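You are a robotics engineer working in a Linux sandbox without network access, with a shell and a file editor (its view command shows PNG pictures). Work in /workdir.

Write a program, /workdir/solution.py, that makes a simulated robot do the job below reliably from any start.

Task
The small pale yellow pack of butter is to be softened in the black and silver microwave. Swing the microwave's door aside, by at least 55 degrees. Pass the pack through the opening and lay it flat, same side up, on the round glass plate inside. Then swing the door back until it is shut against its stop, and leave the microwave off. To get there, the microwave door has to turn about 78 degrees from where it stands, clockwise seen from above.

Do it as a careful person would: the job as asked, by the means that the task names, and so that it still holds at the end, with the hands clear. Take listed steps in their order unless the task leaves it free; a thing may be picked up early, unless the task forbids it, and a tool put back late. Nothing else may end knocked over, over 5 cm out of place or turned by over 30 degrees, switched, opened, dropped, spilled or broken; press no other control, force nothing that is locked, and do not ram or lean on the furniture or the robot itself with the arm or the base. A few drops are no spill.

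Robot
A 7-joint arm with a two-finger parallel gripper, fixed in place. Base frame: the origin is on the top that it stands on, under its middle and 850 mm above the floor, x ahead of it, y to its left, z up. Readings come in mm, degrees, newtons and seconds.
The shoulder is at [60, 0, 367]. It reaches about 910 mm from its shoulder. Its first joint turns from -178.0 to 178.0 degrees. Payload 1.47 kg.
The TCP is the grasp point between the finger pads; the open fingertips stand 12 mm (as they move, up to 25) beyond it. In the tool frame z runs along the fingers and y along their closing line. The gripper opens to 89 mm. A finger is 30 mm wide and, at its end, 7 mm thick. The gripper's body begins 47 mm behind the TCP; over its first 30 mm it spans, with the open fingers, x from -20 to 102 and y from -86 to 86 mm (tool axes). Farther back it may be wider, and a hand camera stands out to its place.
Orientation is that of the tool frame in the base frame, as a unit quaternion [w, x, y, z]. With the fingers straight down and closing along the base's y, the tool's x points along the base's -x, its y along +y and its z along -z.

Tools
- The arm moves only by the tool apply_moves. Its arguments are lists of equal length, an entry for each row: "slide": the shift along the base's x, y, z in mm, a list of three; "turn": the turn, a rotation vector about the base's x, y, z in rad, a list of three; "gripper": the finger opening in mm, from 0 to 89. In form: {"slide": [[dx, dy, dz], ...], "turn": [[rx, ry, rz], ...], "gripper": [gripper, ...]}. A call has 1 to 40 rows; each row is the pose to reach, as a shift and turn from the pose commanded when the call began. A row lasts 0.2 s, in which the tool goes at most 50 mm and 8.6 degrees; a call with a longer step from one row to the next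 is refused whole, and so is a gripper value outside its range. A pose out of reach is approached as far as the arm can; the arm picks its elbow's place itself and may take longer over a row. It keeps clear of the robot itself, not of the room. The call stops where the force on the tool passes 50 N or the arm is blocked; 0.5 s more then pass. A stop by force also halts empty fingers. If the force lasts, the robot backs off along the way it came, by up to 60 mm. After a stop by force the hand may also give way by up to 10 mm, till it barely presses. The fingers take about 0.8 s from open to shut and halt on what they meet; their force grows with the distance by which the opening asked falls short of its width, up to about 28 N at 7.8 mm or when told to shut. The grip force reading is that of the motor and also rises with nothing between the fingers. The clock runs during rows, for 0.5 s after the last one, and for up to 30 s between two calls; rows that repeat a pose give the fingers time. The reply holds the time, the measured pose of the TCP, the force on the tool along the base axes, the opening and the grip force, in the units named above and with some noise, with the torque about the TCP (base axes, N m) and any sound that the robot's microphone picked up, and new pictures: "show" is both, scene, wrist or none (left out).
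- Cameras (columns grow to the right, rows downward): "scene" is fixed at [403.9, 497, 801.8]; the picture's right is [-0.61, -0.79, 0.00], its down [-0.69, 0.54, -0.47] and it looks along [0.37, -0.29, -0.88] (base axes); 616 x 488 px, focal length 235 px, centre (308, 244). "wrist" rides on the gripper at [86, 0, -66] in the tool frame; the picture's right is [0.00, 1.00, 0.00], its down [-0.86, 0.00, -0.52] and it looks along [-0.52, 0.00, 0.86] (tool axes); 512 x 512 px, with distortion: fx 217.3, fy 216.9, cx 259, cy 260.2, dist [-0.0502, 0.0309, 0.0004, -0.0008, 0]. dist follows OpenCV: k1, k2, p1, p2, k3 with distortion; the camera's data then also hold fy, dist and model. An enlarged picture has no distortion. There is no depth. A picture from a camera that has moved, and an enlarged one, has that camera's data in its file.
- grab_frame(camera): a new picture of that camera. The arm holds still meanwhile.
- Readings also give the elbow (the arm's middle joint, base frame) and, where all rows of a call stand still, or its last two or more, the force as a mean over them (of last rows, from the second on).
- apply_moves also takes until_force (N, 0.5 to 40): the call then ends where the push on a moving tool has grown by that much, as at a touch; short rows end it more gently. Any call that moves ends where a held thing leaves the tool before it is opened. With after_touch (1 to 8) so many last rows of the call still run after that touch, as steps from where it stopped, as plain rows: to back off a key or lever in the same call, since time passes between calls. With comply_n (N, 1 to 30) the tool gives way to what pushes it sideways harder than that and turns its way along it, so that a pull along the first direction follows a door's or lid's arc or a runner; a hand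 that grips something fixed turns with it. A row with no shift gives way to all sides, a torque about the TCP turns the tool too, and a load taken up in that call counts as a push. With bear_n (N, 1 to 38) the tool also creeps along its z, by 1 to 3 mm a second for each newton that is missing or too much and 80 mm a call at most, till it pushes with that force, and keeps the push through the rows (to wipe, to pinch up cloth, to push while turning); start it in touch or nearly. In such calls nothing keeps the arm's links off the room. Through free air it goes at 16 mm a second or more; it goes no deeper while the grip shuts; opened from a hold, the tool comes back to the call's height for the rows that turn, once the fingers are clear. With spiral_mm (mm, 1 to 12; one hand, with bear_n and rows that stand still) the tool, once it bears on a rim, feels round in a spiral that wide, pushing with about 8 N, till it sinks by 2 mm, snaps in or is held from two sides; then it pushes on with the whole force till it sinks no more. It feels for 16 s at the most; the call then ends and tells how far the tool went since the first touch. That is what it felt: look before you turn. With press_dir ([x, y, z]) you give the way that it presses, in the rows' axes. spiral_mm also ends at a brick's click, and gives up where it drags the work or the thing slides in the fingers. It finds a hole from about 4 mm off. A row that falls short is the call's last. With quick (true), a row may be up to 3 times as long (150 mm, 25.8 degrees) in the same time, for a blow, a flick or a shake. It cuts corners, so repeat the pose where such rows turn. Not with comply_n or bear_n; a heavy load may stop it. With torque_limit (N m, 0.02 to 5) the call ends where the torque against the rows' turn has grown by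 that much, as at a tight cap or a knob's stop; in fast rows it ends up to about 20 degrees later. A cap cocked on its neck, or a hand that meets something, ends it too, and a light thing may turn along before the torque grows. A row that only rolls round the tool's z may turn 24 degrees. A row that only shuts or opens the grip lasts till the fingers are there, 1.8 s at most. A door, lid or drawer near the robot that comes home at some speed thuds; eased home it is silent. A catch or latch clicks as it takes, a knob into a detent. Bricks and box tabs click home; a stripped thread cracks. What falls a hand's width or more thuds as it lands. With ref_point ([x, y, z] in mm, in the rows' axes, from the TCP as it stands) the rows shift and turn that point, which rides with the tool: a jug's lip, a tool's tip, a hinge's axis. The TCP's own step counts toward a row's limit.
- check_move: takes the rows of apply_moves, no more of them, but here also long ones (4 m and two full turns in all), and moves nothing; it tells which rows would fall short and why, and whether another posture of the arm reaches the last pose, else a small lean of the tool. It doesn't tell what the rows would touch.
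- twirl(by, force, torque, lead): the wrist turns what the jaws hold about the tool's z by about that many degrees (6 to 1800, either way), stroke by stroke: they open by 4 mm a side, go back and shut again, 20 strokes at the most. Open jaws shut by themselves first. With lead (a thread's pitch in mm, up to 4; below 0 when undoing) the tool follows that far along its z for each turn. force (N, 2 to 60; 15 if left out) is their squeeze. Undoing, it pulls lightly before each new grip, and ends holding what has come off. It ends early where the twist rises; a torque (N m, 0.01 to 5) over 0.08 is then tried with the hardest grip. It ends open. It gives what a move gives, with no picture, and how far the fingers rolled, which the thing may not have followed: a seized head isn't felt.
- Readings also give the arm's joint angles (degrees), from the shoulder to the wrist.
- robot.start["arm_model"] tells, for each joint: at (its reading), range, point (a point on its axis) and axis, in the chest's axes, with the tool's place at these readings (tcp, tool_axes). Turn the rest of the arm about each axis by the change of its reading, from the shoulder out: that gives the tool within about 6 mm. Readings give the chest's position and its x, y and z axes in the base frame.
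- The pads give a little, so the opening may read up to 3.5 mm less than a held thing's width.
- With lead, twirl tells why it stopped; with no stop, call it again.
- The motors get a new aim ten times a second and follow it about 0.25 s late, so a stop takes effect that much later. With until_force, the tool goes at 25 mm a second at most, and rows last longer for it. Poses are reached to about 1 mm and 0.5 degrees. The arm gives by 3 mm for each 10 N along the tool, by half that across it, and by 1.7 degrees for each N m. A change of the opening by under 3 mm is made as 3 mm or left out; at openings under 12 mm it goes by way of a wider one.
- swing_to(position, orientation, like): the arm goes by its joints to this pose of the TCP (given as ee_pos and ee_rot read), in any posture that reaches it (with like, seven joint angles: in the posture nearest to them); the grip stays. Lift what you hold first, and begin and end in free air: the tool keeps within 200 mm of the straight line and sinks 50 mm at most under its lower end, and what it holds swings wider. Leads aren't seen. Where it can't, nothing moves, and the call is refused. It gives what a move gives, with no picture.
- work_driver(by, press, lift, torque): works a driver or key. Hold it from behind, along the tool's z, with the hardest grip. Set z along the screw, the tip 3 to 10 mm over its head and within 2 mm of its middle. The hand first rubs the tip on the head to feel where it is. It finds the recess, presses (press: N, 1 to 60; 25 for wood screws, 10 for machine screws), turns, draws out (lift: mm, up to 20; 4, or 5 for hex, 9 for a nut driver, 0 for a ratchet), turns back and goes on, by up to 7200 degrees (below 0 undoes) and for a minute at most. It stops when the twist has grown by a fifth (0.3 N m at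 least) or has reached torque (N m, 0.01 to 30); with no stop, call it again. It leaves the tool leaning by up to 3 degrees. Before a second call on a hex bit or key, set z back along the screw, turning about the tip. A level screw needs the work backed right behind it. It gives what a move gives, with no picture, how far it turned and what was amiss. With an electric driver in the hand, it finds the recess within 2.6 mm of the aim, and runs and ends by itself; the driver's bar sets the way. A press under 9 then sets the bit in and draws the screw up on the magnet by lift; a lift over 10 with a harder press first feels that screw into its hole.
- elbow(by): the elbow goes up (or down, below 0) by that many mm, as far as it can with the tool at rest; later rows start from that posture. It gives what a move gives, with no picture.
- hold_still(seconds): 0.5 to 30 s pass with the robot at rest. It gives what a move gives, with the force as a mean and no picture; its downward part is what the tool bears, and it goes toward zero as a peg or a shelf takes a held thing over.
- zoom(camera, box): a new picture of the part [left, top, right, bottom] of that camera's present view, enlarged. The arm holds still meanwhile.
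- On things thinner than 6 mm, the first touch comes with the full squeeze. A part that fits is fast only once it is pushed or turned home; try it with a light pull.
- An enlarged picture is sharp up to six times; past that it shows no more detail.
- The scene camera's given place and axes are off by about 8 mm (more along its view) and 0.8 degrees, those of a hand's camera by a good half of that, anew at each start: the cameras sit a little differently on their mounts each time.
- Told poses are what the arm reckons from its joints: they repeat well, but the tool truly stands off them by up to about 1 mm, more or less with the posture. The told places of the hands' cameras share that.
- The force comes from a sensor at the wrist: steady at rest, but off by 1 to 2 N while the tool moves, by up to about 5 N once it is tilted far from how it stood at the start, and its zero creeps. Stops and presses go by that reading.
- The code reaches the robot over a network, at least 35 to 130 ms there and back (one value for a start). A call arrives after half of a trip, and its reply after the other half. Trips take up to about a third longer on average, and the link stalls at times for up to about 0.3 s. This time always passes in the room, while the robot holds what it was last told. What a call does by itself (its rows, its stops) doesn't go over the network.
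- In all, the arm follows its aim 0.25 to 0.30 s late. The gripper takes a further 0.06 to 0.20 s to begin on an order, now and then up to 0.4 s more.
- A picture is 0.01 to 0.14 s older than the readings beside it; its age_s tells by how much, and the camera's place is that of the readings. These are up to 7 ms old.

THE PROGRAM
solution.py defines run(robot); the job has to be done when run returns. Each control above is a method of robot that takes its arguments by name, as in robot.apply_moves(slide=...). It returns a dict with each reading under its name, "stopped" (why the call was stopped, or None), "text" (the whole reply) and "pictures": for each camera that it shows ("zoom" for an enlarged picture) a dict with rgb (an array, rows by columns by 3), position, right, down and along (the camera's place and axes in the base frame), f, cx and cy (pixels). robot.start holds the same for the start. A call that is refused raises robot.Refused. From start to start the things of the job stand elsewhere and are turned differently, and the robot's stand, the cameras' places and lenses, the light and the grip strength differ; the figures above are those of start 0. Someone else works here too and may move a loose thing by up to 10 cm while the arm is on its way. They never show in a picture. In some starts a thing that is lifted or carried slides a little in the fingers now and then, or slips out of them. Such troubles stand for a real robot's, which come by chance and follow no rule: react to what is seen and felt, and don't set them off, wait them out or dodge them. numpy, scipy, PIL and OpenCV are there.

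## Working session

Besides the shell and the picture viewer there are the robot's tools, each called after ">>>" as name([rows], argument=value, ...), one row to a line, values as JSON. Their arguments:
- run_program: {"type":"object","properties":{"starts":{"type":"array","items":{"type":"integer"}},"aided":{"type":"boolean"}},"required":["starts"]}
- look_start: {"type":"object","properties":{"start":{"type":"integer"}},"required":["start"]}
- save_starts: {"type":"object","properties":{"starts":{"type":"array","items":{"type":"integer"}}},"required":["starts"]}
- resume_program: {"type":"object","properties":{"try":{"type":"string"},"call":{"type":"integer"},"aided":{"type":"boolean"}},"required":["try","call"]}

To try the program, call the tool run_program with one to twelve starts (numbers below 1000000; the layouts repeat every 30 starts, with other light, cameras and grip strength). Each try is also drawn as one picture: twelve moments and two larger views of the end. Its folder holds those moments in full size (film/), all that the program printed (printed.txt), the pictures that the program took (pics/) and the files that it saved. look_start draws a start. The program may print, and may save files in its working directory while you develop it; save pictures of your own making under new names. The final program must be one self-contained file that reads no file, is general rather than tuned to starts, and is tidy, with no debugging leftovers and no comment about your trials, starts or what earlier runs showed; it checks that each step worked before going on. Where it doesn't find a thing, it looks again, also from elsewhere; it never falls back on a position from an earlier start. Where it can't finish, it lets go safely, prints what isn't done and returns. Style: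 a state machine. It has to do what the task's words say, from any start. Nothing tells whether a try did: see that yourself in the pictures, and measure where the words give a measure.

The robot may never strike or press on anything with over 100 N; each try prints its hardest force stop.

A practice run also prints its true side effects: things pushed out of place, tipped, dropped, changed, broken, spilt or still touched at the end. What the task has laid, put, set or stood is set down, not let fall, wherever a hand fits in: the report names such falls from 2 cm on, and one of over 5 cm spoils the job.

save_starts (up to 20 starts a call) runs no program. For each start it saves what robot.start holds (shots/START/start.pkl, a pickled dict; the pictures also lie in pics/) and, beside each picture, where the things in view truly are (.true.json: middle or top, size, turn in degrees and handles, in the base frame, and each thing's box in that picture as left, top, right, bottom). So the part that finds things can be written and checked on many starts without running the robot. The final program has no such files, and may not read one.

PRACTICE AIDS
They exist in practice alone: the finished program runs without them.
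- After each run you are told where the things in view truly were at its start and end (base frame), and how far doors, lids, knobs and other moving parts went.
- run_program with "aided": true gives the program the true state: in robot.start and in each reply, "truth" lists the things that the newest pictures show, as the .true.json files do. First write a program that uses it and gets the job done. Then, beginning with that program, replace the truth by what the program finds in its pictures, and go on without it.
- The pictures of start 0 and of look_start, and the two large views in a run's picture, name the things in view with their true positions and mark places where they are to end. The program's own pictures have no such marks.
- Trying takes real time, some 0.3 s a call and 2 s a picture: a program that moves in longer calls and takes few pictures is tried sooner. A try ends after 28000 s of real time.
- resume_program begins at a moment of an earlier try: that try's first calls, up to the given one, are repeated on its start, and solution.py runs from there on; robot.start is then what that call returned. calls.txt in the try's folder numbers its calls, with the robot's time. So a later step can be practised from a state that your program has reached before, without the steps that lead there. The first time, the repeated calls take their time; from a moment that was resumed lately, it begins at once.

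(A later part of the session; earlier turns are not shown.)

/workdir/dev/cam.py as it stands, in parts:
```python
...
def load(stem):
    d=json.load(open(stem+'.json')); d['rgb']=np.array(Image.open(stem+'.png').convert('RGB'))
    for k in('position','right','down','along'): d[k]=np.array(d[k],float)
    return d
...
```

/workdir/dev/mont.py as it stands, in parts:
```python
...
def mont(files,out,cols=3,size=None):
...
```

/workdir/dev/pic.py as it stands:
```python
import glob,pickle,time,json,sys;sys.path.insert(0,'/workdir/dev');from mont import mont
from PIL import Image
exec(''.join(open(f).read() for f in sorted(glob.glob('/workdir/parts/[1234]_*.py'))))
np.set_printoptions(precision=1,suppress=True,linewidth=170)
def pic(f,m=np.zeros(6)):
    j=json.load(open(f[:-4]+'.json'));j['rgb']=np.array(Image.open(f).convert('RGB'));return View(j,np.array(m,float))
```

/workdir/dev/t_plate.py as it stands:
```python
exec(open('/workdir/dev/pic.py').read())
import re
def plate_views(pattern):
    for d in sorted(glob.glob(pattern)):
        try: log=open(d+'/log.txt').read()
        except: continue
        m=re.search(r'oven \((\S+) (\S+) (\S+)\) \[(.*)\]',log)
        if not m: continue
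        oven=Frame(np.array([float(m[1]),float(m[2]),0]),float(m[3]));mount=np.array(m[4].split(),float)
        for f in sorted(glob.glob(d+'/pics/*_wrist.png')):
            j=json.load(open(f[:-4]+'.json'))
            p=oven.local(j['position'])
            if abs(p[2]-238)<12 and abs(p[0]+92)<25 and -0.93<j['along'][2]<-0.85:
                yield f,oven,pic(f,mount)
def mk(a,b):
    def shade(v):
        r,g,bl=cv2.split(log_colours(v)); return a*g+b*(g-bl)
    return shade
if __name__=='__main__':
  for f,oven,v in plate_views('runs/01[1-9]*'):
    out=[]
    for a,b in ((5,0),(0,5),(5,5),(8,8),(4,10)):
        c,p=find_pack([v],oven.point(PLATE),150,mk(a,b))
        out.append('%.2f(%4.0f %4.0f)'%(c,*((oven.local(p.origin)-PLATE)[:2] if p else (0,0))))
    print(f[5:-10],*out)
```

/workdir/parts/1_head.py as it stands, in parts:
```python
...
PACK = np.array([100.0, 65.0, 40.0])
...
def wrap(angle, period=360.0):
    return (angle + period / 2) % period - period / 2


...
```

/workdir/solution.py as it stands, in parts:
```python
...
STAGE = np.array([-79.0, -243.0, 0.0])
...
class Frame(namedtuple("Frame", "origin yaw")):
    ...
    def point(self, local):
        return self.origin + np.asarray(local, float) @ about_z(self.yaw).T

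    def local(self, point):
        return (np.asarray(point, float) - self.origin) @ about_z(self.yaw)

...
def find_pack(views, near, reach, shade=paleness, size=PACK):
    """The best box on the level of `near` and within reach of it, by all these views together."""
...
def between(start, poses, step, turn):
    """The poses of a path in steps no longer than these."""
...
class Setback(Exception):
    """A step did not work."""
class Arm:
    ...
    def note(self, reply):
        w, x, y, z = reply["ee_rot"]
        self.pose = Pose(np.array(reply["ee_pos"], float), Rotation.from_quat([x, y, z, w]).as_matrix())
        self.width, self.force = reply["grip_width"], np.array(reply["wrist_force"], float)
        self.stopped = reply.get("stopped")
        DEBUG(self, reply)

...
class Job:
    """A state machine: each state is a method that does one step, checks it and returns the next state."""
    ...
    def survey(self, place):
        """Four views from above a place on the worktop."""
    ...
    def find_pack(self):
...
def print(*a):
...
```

>>> run_program(starts=[91,92,93,64])

```text
start 91: the program ran to its end; ended at 47 s after 30 calls; force stops 0; side effects: none; picture: runs/017_start91/film.png
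truly, at the start (base frame, mm): microwave door middle [668.0, 406.0, 151.0], turned to 0.0 degrees (shut 0.0, open 100.0); butter pack middle [436.0, 70.0, 20.0], turned -119.0 degrees; microwave plate top [848.0, 398.0, 52.0], turned -90.0 degrees; microwave time dial middle [643.0, 162.0, 157.0], turned to -0.0 degrees (shut 0.0, open 330.0)
truly, at the end (base frame, mm): microwave door middle [474.0, 540.0, 151.0], turned to 77.9 degrees (shut 0.0, open 100.0); butter pack middle [436.0, 70.0, 20.0], turned -119.0 degrees; microwave plate top [848.0, 398.0, 52.0], turned -90.0 degrees; microwave time dial middle [643.0, 162.0, 157.0], turned to -0.0 degrees (shut 0.0, open 330.0); microwave stop button middle [652.0, 184.0, 49.0], slid to -0.0 (shut 0.0, open 2.0); microwave start button middle [652.0, 140.0, 49.0], slid to -0.0 (shut 0.0, open 2.0)
truly, parts that move: microwave door turns from 0 (shut) to 100 (open) degrees: 0 at the start, 0 to 77.9 on the way, 77.9 at the end; microwave time dial turns from 0 (shut) to 330 (open) degrees: -0 at the start, -0 to -0 on the way, -0 at the end; microwave stop button slides from 0 (shut) to 2 (open) mm: -0 at the start, -0 to -0 on the way, -0 at the end; microwave start button slides from 0 (shut) to 2 (open) mm: -0 at the start, -0 to -0 on the way, -0 at the end; microwave turntable turns from 0 (shut) to 90 (open) degrees: 0 at the start, 0 to 0 on the way, 0 at the end; odds unit top drawer slides from 0 (shut) to 410 (open) mm: 0 at the start, 0 to 0 on the way, 0 at the end; sandwich press switch turns from -7 (shut) to 7 (open) degrees: -7 at the start, -7 to -7 on the way, -7 at the end
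oven (653 593 0) [-0.7 -1.   0.5  0.2  0.3  0. ]
Sight(contrast=np.float64(0.3652362199500203), pack=Frame(origin=array([436.6,  70.9,   0. ]), yaw=np.float64(61.117843570957234)))

start 92: the program ran to its end; ended at 51 s after 30 calls; force stops 0; side effects: none; picture: runs/017_start92/film.png
truly, at the start (base frame, mm): microwave door middle [668.0, 406.0, 151.0], turned to 0.0 degrees (shut 0.0, open 100.0); butter pack middle [453.0, 12.0, 20.0], turned -165.0 degrees; sandwich press plate middle [320.0, -233.0, 93.0], turned to -0.0 degrees (shut 0.0, open 100.0); microwave time dial middle [643.0, 162.0, 157.0], turned to -0.0 degrees (shut 0.0, open 330.0); sandwich press middle [320.0, -256.0, 34.0], turned -180.0 degrees; rice cooker heat dial middle [737.0, -137.0, 52.0], turned to 210.0 degrees (shut 210.0, open 0.0); rice cooker lid middle [829.0, -229.0, 215.0], turned -135.0 degrees
truly, at the end (base frame, mm): microwave door middle [474.0, 540.0, 151.0], turned to 77.8 degrees (shut 0.0, open 100.0); butter pack middle [453.0, 12.0, 20.0], turned -165.0 degrees; microwave plate top [848.0, 398.0, 52.0], turned -90.0 degrees; microwave time dial middle [643.0, 162.0, 157.0], turned to -0.0 degrees (shut 0.0, open 330.0); microwave stop button middle [652.0, 184.0, 49.0], slid to -0.0 (shut 0.0, open 2.0); microwave start button middle [652.0, 140.0, 49.0], slid to -0.0 (shut 0.0, open 2.0)
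truly, parts that move: microwave door turns from 0 (shut) to 100 (open) degrees: 0 at the start, 0 to 77.8 on the way, 77.8 at the end; sandwich press plate turns from 0 (shut) to 100 (open) degrees: -0 at the start, -0 to -0 on the way, -0 at the end; microwave time dial turns from 0 (shut) to 330 (open) degrees: -0 at the start, -0 to -0 on the way, -0 at the end; rice cooker heat dial turns from 210 (shut) to 0 (open) degrees: 210 at the start, 210 to 210 on the way, 210 at the end; microwave stop button slides from 0 (shut) to 2 (open) mm: -0 at the start, -0 to -0 on the way, -0 at the end; microwave start button slides from 0 (shut) to 2 (open) mm: -0 at the start, -0 to -0 on the way, -0 at the end; microwave turntable turns from 0 (shut) to 90 (open) degrees: 0 at the start, 0 to 0 on the way, 0 at the end; odds unit top drawer slides from 0 (shut) to 410 (open) mm: 0 at the start, 0 to 0 on the way, 0 at the end
oven (654 592 0) [-5.1  2.9  2.8 -0.1 -0.2 -0.3]
Sight(contrast=np.float64(0.36730138142593205), pack=Frame(origin=array([453.9,  11.3,   0. ]), yaw=np.float64(195.72884020361695)))

start 93: the program ran to its end; ended at 48 s after 30 calls; force stops 0; side effects: none; picture: runs/017_start93/film.png
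truly, at the start (base frame, mm): microwave door middle [760.0, -185.0, 151.0], turned to 0.0 degrees (shut 0.0, open 100.0); butter pack middle [298.0, -459.0, 20.0], turned 48.0 degrees; sandwich press plate middle [62.0, -391.0, 93.0], turned to -0.0 degrees (shut 0.0, open 100.0); sandwich press middle [45.0, -407.0, 34.0], turned 135.0 degrees; sage pot middle [-120.0, -247.0, 98.0], turned 135.0 degrees; sandwich press plug middle [28.0, -707.0, 170.0], turned 135.0 degrees; microwave time dial middle [569.0, -340.0, 157.0], turned to -0.0 degrees (shut 0.0, open 330.0); sandwich press cord middle [18.0, -630.0, 32.0]; rice cooker heat dial middle [424.0, -618.0, 52.0], turned to 210.0 degrees (shut 210.0, open 0.0)
truly, at the end (base frame, mm): microwave door middle [718.0, 48.0, 151.0], turned to 78.4 degrees (shut 0.0, open 100.0); butter pack middle [298.0, -459.0, 20.0], turned 48.0 degrees; microwave time dial middle [569.0, -340.0, 157.0], turned to -0.0 degrees (shut 0.0, open 330.0); microwave stop button middle [591.0, -331.0, 49.0], slid to -0.0 (shut 0.0, open 2.0); microwave start button middle [559.0, -362.0, 49.0], slid to -0.0 (shut 0.0, open 2.0)
truly, parts that move: microwave door turns from 0 (shut) to 100 (open) degrees: 0 at the start, 0 to 78.4 on the way, 78.4 at the end; sandwich press plate turns from 0 (shut) to 100 (open) degrees: -0 at the start, -0 to -0 on the way, -0 at the end; microwave time dial turns from 0 (shut) to 330 (open) degrees: -0 at the start, -0 to -0 on the way, -0 at the end; rice cooker heat dial turns from 210 (shut) to 0 (open) degrees: 210 at the start, 210 to 210 on the way, 210 at the end; microwave stop button slides from 0 (shut) to 2 (open) mm: -0 at the start, -0 to -0 on the way, -0 at the end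; microwave start button slides from 0 (shut) to 2 (open) mm: -0 at the start, -0 to -0 on the way, -0 at the end; microwave turntable turns from 0 (shut) to 90 (open) degrees: 0 at the start, 0 to 0 on the way, 0 at the end
oven (884 -42 -45) [-3.1  1.3 -6.2 -0.1 -0.  -0.3]
Sight(contrast=np.float64(0.24549560341984034), pack=Frame(origin=array([ 702.2, -354. ,    0. ]), yaw=np.float64(301.6340886881338)))

start 64: the program ran to its end; ended at 51 s after 32 calls; force stops 0; side effects: none; picture: runs/017_start64/film.png
truly, at the start (base frame, mm): microwave door middle [406.0, -668.0, 151.0], turned to 0.0 degrees (shut 0.0, open 100.0); butter pack middle [57.0, -286.0, 20.0], turned 33.0 degrees; microwave time dial middle [162.0, -643.0, 157.0], turned to -0.0 degrees (shut 0.0, open 330.0); microwave start button middle [140.0, -652.0, 49.0], slid to -0.0 (shut 0.0, open 2.0); sandwich press plate middle [-233.0, -320.0, 93.0], turned to -0.0 degrees (shut 0.0, open 100.0); microwave stop button middle [184.0, -652.0, 49.0], slid to -0.0 (shut 0.0, open 2.0); sandwich press switch middle [-119.0, -210.0, 28.0], turned to -7.0 degrees (shut -7.0, open 7.0); rice cooker heat dial middle [-137.0, -737.0, 52.0], turned to 210.0 degrees (shut 210.0, open 0.0); sandwich press middle [-256.0, -320.0, 34.0], turned 90.0 degrees
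truly, at the end (base frame, mm): microwave door middle [541.0, -474.0, 151.0], turned to 78.2 degrees (shut 0.0, open 100.0); butter pack middle [57.0, -286.0, 20.0], turned 33.0 degrees; microwave time dial middle [162.0, -643.0, 157.0], turned to -0.0 degrees (shut 0.0, open 330.0); microwave stop button middle [184.0, -652.0, 49.0], slid to -0.0 (shut 0.0, open 2.0); microwave start button middle [140.0, -652.0, 49.0], slid to -0.0 (shut 0.0, open 2.0)
truly, parts that move: microwave door turns from 0 (shut) to 100 (open) degrees: 0 at the start, 0 to 78.2 on the way, 78.2 at the end; microwave time dial turns from 0 (shut) to 330 (open) degrees: -0 at the start, -0 to -0 on the way, -0 at the end; microwave start button slides from 0 (shut) to 2 (open) mm: -0 at the start, -0 to -0 on the way, -0 at the end; sandwich press plate turns from 0 (shut) to 100 (open) degrees: -0 at the start, -0 to -0 on the way, -0 at the end; microwave stop button slides from 0 (shut) to 2 (open) mm: -0 at the start, -0 to -0 on the way, -0 at the end; sandwich press switch turns from -7 (shut) to 7 (open) degrees: -7 at the start, -7 to -7 on the way, -7 at the end; rice cooker heat dial turns from 210 (shut) to 0 (open) degrees: 210 at the start, 210 to 210 on the way, 210 at the end; microwave turntable turns from 0 (shut) to 90 (open) degrees: 0 at the start, 0 to 0 on the way, 0 at the end
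oven (594 -654 -90) [ 0.4  3.2 -7.1  0.1 -0.1  0.2]
Sight(contrast=np.float64(0.204220749437809), pack=Frame(origin=array([ 272.5, -621.5,    0. ]), yaw=np.float64(171.02854458466805)))
```

```bash
cd /workdir && cat > dev/drop.py <<'E'


DROPS = {437: 640, 453: 655, 298: 670, 56: 685}
STATE = {}
_carry = Job.carry
_find = Job.find_pack


def carry(self, *poses, **options):
    if STATE.get("dropped") or not (poses[-1].position[2] > 90 and self.oven.local(poses[-1].position)[0] > 0):
        return _carry(self, *poses, **options)
    x = STATE["dropped"] = STATE["x"]
    arm = self.arm
    rows = between(arm.pose, poses, 20, 7.5)
    k = next(i for i, r in enumerate(rows) if self.oven.local(r.position)[0] + 654 + 22 >= x)
    rows = rows[:k + 3]
    here = arm.pose
    arm.note(self.robot.apply_moves(slide=[(r.position - here.position).tolist() for r in rows],
        turn=[Rotation.from_matrix(r.axes @ here.axes.T).as_rotvec().tolist() for r in rows],
        gripper=[57.0 if i < k else 75.0 for i in range(len(rows))]))
    print("forced drop", x, self.oven.local(rows[k].position) + [654 + 22, 593, 0])
    arm.opening = 75
    self.holding = False
    raise Setback("forced")


def find(self):
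    if STATE.get("dropped") and STOP:
        print(find_pack(self.survey(self.oven.point(STAGE + [30, 30, 0])), self.oven.point(STAGE), 330))
        self.shut = True
        return None
    state = _find(self)
    STATE.setdefault("x", DROPS[min(DROPS, key=lambda k: abs(k - self.pack.origin[0]))])
    return state


STOP = True
Job.carry, Job.find_pack = carry, find
E
cat parts/*.py dev/drop.py > solution.py; python3 -c "import solution"
```

```text
(no output)
```

>>> run_program(starts=[91,92,93,64])

```text
start 91: the program ran to its end; ended at 99 s after 60 calls; force stops 0; side effects: butter pack doesn't lie flat; butter pack was let fall 5 cm into its place; picture: runs/018_start91/film.png
truly, at the start (base frame, mm): microwave door middle [668.0, 406.0, 151.0], turned to 0.0 degrees (shut 0.0, open 100.0); butter pack middle [436.0, 70.0, 20.0], turned -119.0 degrees; microwave plate top [848.0, 398.0, 52.0], turned -90.0 degrees; microwave time dial middle [643.0, 162.0, 157.0], turned to -0.0 degrees (shut 0.0, open 330.0)
truly, at the end (base frame, mm): microwave door middle [474.0, 540.0, 151.0], turned to 77.8 degrees (shut 0.0, open 100.0); butter pack middle [634.0, 393.0, 41.0], turned -159.0 degrees; microwave plate top [848.0, 398.0, 52.0], turned -90.0 degrees; microwave time dial middle [643.0, 162.0, 157.0], turned to -0.0 degrees (shut 0.0, open 330.0); microwave stop button middle [652.0, 184.0, 49.0], slid to -0.0 (shut 0.0, open 2.0); microwave start button middle [652.0, 140.0, 49.0], slid to -0.0 (shut 0.0, open 2.0)
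truly, parts that move: microwave door turns from 0 (shut) to 100 (open) degrees: 0 at the start, 0 to 77.8 on the way, 77.8 at the end; microwave time dial turns from 0 (shut) to 330 (open) degrees: -0 at the start, -0 to -0 on the way, -0 at the end; microwave stop button slides from 0 (shut) to 2 (open) mm: -0 at the start, -0 to -0 on the way, -0 at the end; microwave start button slides from 0 (shut) to 2 (open) mm: -0 at the start, -0 to -0 on the way, -0 at the end; microwave turntable turns from 0 (shut) to 90 (open) degrees: 0 at the start, 0 to 0 on the way, 0 at the end; odds unit top drawer slides from 0 (shut) to 410 (open) mm: 0 at the start, 0 to 0 on the way, 0 at the end; sandwich press plate turns from 0 (shut) to 100 (open) degrees: -0 at the start, -0 to -0 on the way, -0 at the end; sandwich press switch turns from -7 (shut) to 7 (open) degrees: -7 at the start, -7 to -7 on the way, -7 at the end
oven (653 593 0) [-1.2 -1.6  0.3  0.1  0.4 -0. ]
pack 0.78 (437 71 241)
room 18.00
forced drop 640 [655.1 390.5  98. ]
lay_pack: forced
inside 0.36 [46.1 60.   0. ]
Sight(contrast=np.float64(0.4706945829093456), pack=Frame(origin=array([629. , 391.2,   0. ]), yaw=np.float64(200.75303272297666)))

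start 92: the program ran to its end; ended at 101 s after 60 calls; force stops 0; side effects: butter pack was dropped, not set down; butter pack doesn't lie flat; butter pack was let fall 5 cm into its place; picture: runs/018_start92/film.png
truly, at the start (base frame, mm): microwave door middle [668.0, 406.0, 151.0], turned to 0.0 degrees (shut 0.0, open 100.0); butter pack middle [453.0, 12.0, 20.0], turned -165.0 degrees; sandwich press plate middle [320.0, -233.0, 93.0], turned to -0.0 degrees (shut 0.0, open 100.0); microwave time dial middle [643.0, 162.0, 157.0], turned to -0.0 degrees (shut 0.0, open 330.0); sandwich press middle [320.0, -256.0, 34.0], turned -180.0 degrees; rice cooker heat dial middle [737.0, -137.0, 52.0], turned to 210.0 degrees (shut 210.0, open 0.0); rice cooker lid middle [829.0, -229.0, 215.0], turned -135.0 degrees
truly, at the end (base frame, mm): microwave door middle [474.0, 540.0, 151.0], turned to 77.7 degrees (shut 0.0, open 100.0); butter pack middle [630.0, 390.0, 40.0], turned -160.0 degrees; microwave plate top [848.0, 398.0, 52.0], turned -90.0 degrees; microwave time dial middle [643.0, 162.0, 157.0], turned to -0.0 degrees (shut 0.0, open 330.0); microwave stop button middle [652.0, 184.0, 49.0], slid to -0.0 (shut 0.0, open 2.0); microwave start button middle [652.0, 140.0, 49.0], slid to -0.0 (shut 0.0, open 2.0)
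truly, parts that move: microwave door turns from 0 (shut) to 100 (open) degrees: 0 at the start, 0 to 77.7 on the way, 77.7 at the end; sandwich press plate turns from 0 (shut) to 100 (open) degrees: -0 at the start, -0 to -0 on the way, -0 at the end; microwave time dial turns from 0 (shut) to 330 (open) degrees: -0 at the start, -0 to -0 on the way, -0 at the end; rice cooker heat dial turns from 210 (shut) to 0 (open) degrees: 210 at the start, 210 to 210 on the way, 210 at the end; microwave stop button slides from 0 (shut) to 2 (open) mm: -0 at the start, -0 to -0 on the way, -0 at the end; microwave start button slides from 0 (shut) to 2 (open) mm: -0 at the start, -0 to -0 on the way, -0 at the end; microwave turntable turns from 0 (shut) to 90 (open) degrees: 0 at the start, 0 to 0 on the way, 0 at the end; odds unit top drawer slides from 0 (shut) to 410 (open) mm: 0 at the start, 0 to 0 on the way, 0 at the end
oven (653 591 0) [-5.3  3.3  1.9 -0.1 -0.1 -0.4]
pack 0.87 (453 12 15)
room 18.00
forced drop 655 [655.3 391.   98. ]
lay_pack: forced
inside 0.36 [37.3 56.   0. ]
Sight(contrast=np.float64(0.4905910864472389), pack=Frame(origin=array([623.9, 386.1,   0. ]), yaw=np.float64(201.19610776796105)))

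start 93: the program ran to its end; ended at 132 s after 74 calls; force stops 0; side effects: butter pack doesn't lie flat; butter pack was let fall 4 cm into its place; picture: runs/018_start93/film.png
truly, at the start (base frame, mm): microwave door middle [760.0, -185.0, 151.0], turned to 0.0 degrees (shut 0.0, open 100.0); butter pack middle [298.0, -459.0, 20.0], turned 48.0 degrees; sandwich press plate middle [62.0, -391.0, 93.0], turned to -0.0 degrees (shut 0.0, open 100.0); sandwich press middle [45.0, -407.0, 34.0], turned 135.0 degrees; sage pot middle [-120.0, -247.0, 98.0], turned 135.0 degrees; sandwich press plug middle [28.0, -707.0, 170.0], turned 135.0 degrees; microwave time dial middle [569.0, -340.0, 157.0], turned to -0.0 degrees (shut 0.0, open 330.0); sandwich press cord middle [18.0, -630.0, 32.0]; rice cooker heat dial middle [424.0, -618.0, 52.0], turned to 210.0 degrees (shut 210.0, open 0.0)
truly, at the end (base frame, mm): microwave door middle [718.0, 47.0, 151.0], turned to 78.2 degrees (shut 0.0, open 100.0); butter pack middle [726.0, -176.0, 40.0], turned -42.0 degrees; microwave time dial middle [569.0, -340.0, 157.0], turned to -0.0 degrees (shut 0.0, open 330.0); microwave stop button middle [591.0, -331.0, 49.0], slid to -0.0 (shut 0.0, open 2.0); microwave start button middle [559.0, -362.0, 49.0], slid to -0.0 (shut 0.0, open 2.0)
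truly, parts that move: microwave door turns from 0 (shut) to 100 (open) degrees: 0 at the start, 0 to 78.2 on the way, 78.2 at the end; sandwich press plate turns from 0 (shut) to 100 (open) degrees: -0 at the start, -0 to -0 on the way, -0 at the end; microwave time dial turns from 0 (shut) to 330 (open) degrees: -0 at the start, -0 to -0 on the way, -0 at the end; rice cooker heat dial turns from 210 (shut) to 0 (open) degrees: 210 at the start, 210 to 210 on the way, 210 at the end; microwave stop button slides from 0 (shut) to 2 (open) mm: -0 at the start, -0 to -0 on the way, -0 at the end; microwave start button slides from 0 (shut) to 2 (open) mm: -0 at the start, -0 to -0 on the way, -0 at the end; microwave turntable turns from 0 (shut) to 90 (open) degrees: 0 at the start, 0 to 0 on the way, 0 at the end; sandwich press switch turns from -7 (shut) to 7 (open) degrees: -7 at the start, -7 to -7 on the way, -7 at the end
oven (884 -44 -45) [-0.8  1.6 -7.4 -0.  -0.5 -0.1]
pack 0.97 (298 -458 48)
room 3.29
drag room 26.06 [ 90.7 113.5   0. ]
pack 0.98 (376 -363 48)
room 18.00
forced drop 670 [675.1 393.   98. ]
lay_pack: forced
inside 0.39 [  23.6 -106.4    0. ]
Sight(contrast=np.float64(0.47492554411292076), pack=Frame(origin=array([ 735.3, -182.6,    0. ]), yaw=np.float64(138.67820789121518)))

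start 64: the program ran to its end; ended at 106 s after 62 calls; force stops 0; side effects: butter pack doesn't lie flat; butter pack was let fall 4 cm into its place; picture: runs/018_start64/film.png
truly, at the start (base frame, mm): microwave door middle [406.0, -668.0, 151.0], turned to 0.0 degrees (shut 0.0, open 100.0); butter pack middle [57.0, -286.0, 20.0], turned 33.0 degrees; microwave time dial middle [162.0, -643.0, 157.0], turned to -0.0 degrees (shut 0.0, open 330.0); microwave start button middle [140.0, -652.0, 49.0], slid to -0.0 (shut 0.0, open 2.0); sandwich press plate middle [-233.0, -320.0, 93.0], turned to -0.0 degrees (shut 0.0, open 100.0); microwave stop button middle [184.0, -652.0, 49.0], slid to -0.0 (shut 0.0, open 2.0); sandwich press switch middle [-119.0, -210.0, 28.0], turned to -7.0 degrees (shut -7.0, open 7.0); rice cooker heat dial middle [-137.0, -737.0, 52.0], turned to 210.0 degrees (shut 210.0, open 0.0); sandwich press middle [-256.0, -320.0, 34.0], turned 90.0 degrees
truly, at the end (base frame, mm): microwave door middle [540.0, -474.0, 151.0], turned to 78.0 degrees (shut 0.0, open 100.0); butter pack middle [381.0, -657.0, 45.0], turned -90.0 degrees; microwave time dial middle [162.0, -643.0, 157.0], turned to -0.0 degrees (shut 0.0, open 330.0); microwave stop button middle [184.0, -652.0, 49.0], slid to -0.0 (shut 0.0, open 2.0); microwave start button middle [140.0, -652.0, 49.0], slid to -0.0 (shut 0.0, open 2.0)
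truly, parts that move: microwave door turns from 0 (shut) to 100 (open) degrees: 0 at the start, 0 to 78 on the way, 78 at the end; microwave time dial turns from 0 (shut) to 330 (open) degrees: -0 at the start, -0 to -0 on the way, -0 at the end; microwave start button slides from 0 (shut) to 2 (open) mm: -0 at the start, -0 to -0 on the way, -0 at the end; sandwich press plate turns from 0 (shut) to 100 (open) degrees: -0 at the start, -0 to -0 on the way, -0 at the end; microwave stop button slides from 0 (shut) to 2 (open) mm: -0 at the start, -0 to -0 on the way, -0 at the end; sandwich press switch turns from -7 (shut) to 7 (open) degrees: -7 at the start, -7 to -7 on the way, -7 at the end; rice cooker heat dial turns from 210 (shut) to 0 (open) degrees: 210 at the start, 210 to 210 on the way, 210 at the end; microwave turntable turns from 0 (shut) to 90 (open) degrees: 0 at the start, 0 to 0 on the way, 0 at the end
oven (594 -653 -90) [ 1.4  3.1 -6.2  0.2 -0.2 -0. ]
pack 0.82 (57 -287 33)
room 18.00
forced drop 685 [690.7 382.3  98. ]
lay_pack: forced
inside 0.36 [ 42.6 -90.3   0. ]
Sight(contrast=np.float64(0.3805607333779335), pack=Frame(origin=array([ 383.5, -650.5,    0. ]), yaw=np.float64(93.79994836168223)))
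```

```bash
cd /workdir && python3 - <<'E'
exec(open('dev/t_plate.py').read().split("if __name__")[0])
F=[f for f,o,v in plate_views('runs/018*')];print(F)
mont(F+[sorted(glob.glob('runs/018_start%d/pics/*wrist.png'%s))[-2] for s in (64,91,92,93)],'view/m.png',4,384)
E
```

```text
['runs/018_start64/pics/066_wrist.png', 'runs/018_start91/pics/061_wrist.png', 'runs/018_start92/pics/062_wrist.png', 'runs/018_start93/pics/080_wrist.png']
```

View /workdir/view/m.png

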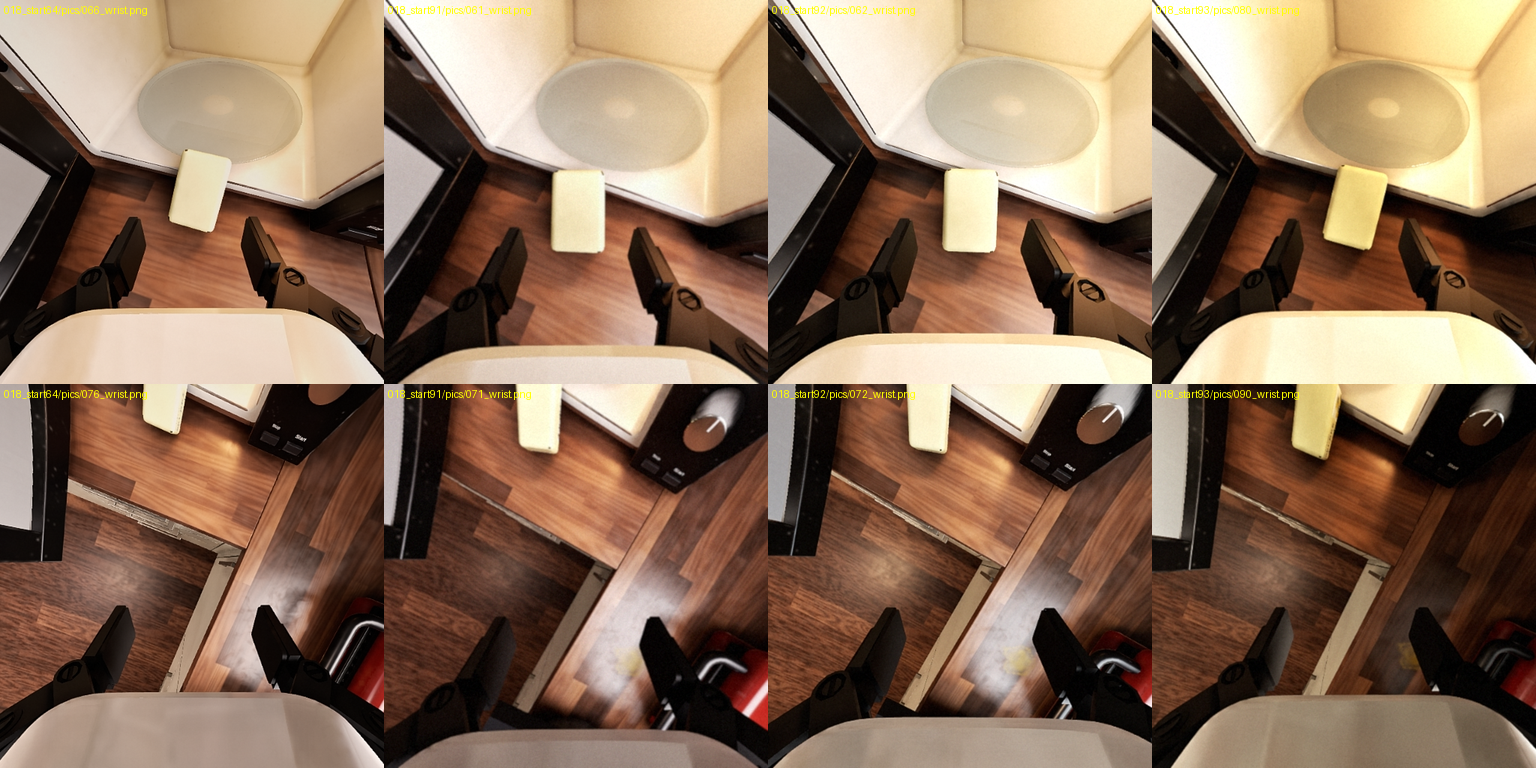

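```bash
cd /workdir && cat > /tmp/o.py <<'E'
exec(open('/workdir/dev/t_plate.py').read().split("if __name__")[0])
for f,oven,v in plate_views('runs/01[5-9]*'):
    out=[]
    for near,reach,size in (((-70,-220,0),150,PACK),((-15,-205,20),90,PACK),((-15,-205,20),90,PACK-[0,3,10]),((-15,-205,40),90,PACK-[4,3,20])):
        c,p=find_pack([v],oven.point(near),reach,paleness,size)
        out.append('%.2f(%4.0f %4.0f %4.0f)'%(c,*((*(oven.local(p.origin)+[654,593,0])[:2],wrap(p.yaw-oven.yaw,180)) if p else (0,0,0))))
    print(f[5:-10],*out)
F=[]
for f in sorted(glob.glob('runs/01[68]*/pics/*wrist.png')):
    j=json.load(open(f[:-4]+'.json'))
    if abs(j['position'][2]-206)<8 and -0.93<j['along'][2]<-0.85: F.append(f)
print(len(F));mont(F[:10],'view/m.png',5,300)
E
python3 /tmp/o.py
```

```text
015_start60/pics/059 0.99( 575  348   34) 0.44( 579  346   38) 0.87( 575  346   34) 0.72( 577  347   34)
015_start60/pics/088 0.25( 723  271  -89) 0.20( 717  287   85) 0.31( 714  309  -90) 0.24( 723  377    1)
015_start64/pics/066 0.23( 721  325   89) 0.21( 547  325  -52) 0.32( 711  361  -90) 0.22( 721  318   -1)
015_start90/pics/059 0.80( 546  327   31) 0.49( 544  323   31) 0.77( 548  326   31) 0.50( 551  347  -60)
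015_start90/pics/095 0.25( 721  268  -89) 0.18( 729  279   -1) 0.33( 711  304   89) 0.34( 704  318   90)
015_start91/pics/062 0.21( 725  283   85) 0.22( 713  290   88) 0.30( 555  297   47) 0.30( 557  305   48)
015_start92/pics/063 0.21( 724  268   89) 0.20( 714  282   85) 0.21( 731  356    0) 0.28( 557  306   50)
015_start95/pics/084 0.99( 574  349   39) 0.45( 580  347   38) 0.90( 574  348   37) 0.75( 576  348   38)
015_start95/pics/111 0.99( 573  349   38) 0.48( 577  351   38) 0.90( 574  349   38) 0.75( 576  350   38)
015_start95/pics/139 0.23( 726  276  -90) 0.20( 717  295   89) 0.22( 734  388    1) 0.32( 709  326  -89)
015_start96/pics/093 0.98( 570  343   28) 0.32( 585  331   -3) 0.55( 582  349   27) 0.48( 585  351   28)
015_start96/pics/122 0.22( 722  267   90) 0.21( 715  283   87) 0.28( 713  312   90) 0.28( 707  326   90)
016_start90/pics/059 0.99( 577  349   32) 0.62( 580  348   32) 0.95( 577  347   33) 0.83( 577  345   33)
016_start90/pics/110 0.99( 564  341   32) 0.56( 568  339   31) 0.94( 565  339   32) 0.80( 565  337   31)
016_start90/pics/138 0.98( 614  398   21) 0.51( 604  393   21) 0.96( 612  397   20) 0.88( 609  395   21)
016_start90/pics/182 0.99( 585  366   20) 0.62( 588  368   21) 0.94( 585  366   21) 0.83( 584  366   20)
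016_start90/pics/256 0.25( 721  268  -89) 0.22( 712  297  -89) 0.34( 711  319   89) 0.33( 704  305   89)
016_start92/pics/064 0.22( 525  298  -35) 0.20( 714  283   84) 0.30( 712  386   90) 0.30( 705  373   89)
016_start93/pics/083 0.25( 725  267  -88) 0.24( 716  282   88) 0.22( 732  296   -1) 0.35( 706  311   89)
016_start95/pics/064 0.24( 726  282  -89) 0.20( 716  296  -89) 0.22( 734  398    2) 0.32( 709  307   89)
018_start64/pics/066 0.47( 666  380   -1) 0.58( 663  380    3) 0.48( 661  379   -1) 0.59( 652  379    2)
018_start91/pics/061 0.61( 634  393   19) 0.73( 632  394   21) 0.64( 633  393   19) 0.74( 629  392   20)
018_start92/pics/062 0.45( 643  392   15) 0.70( 629  390   19) 0.64( 630  388   17) 0.72( 626  389   18)
018_start93/pics/080 0.64( 636  387    2) 0.79( 637  387    4) 0.57( 634  388    7) 0.72( 630  386    3)
10
```

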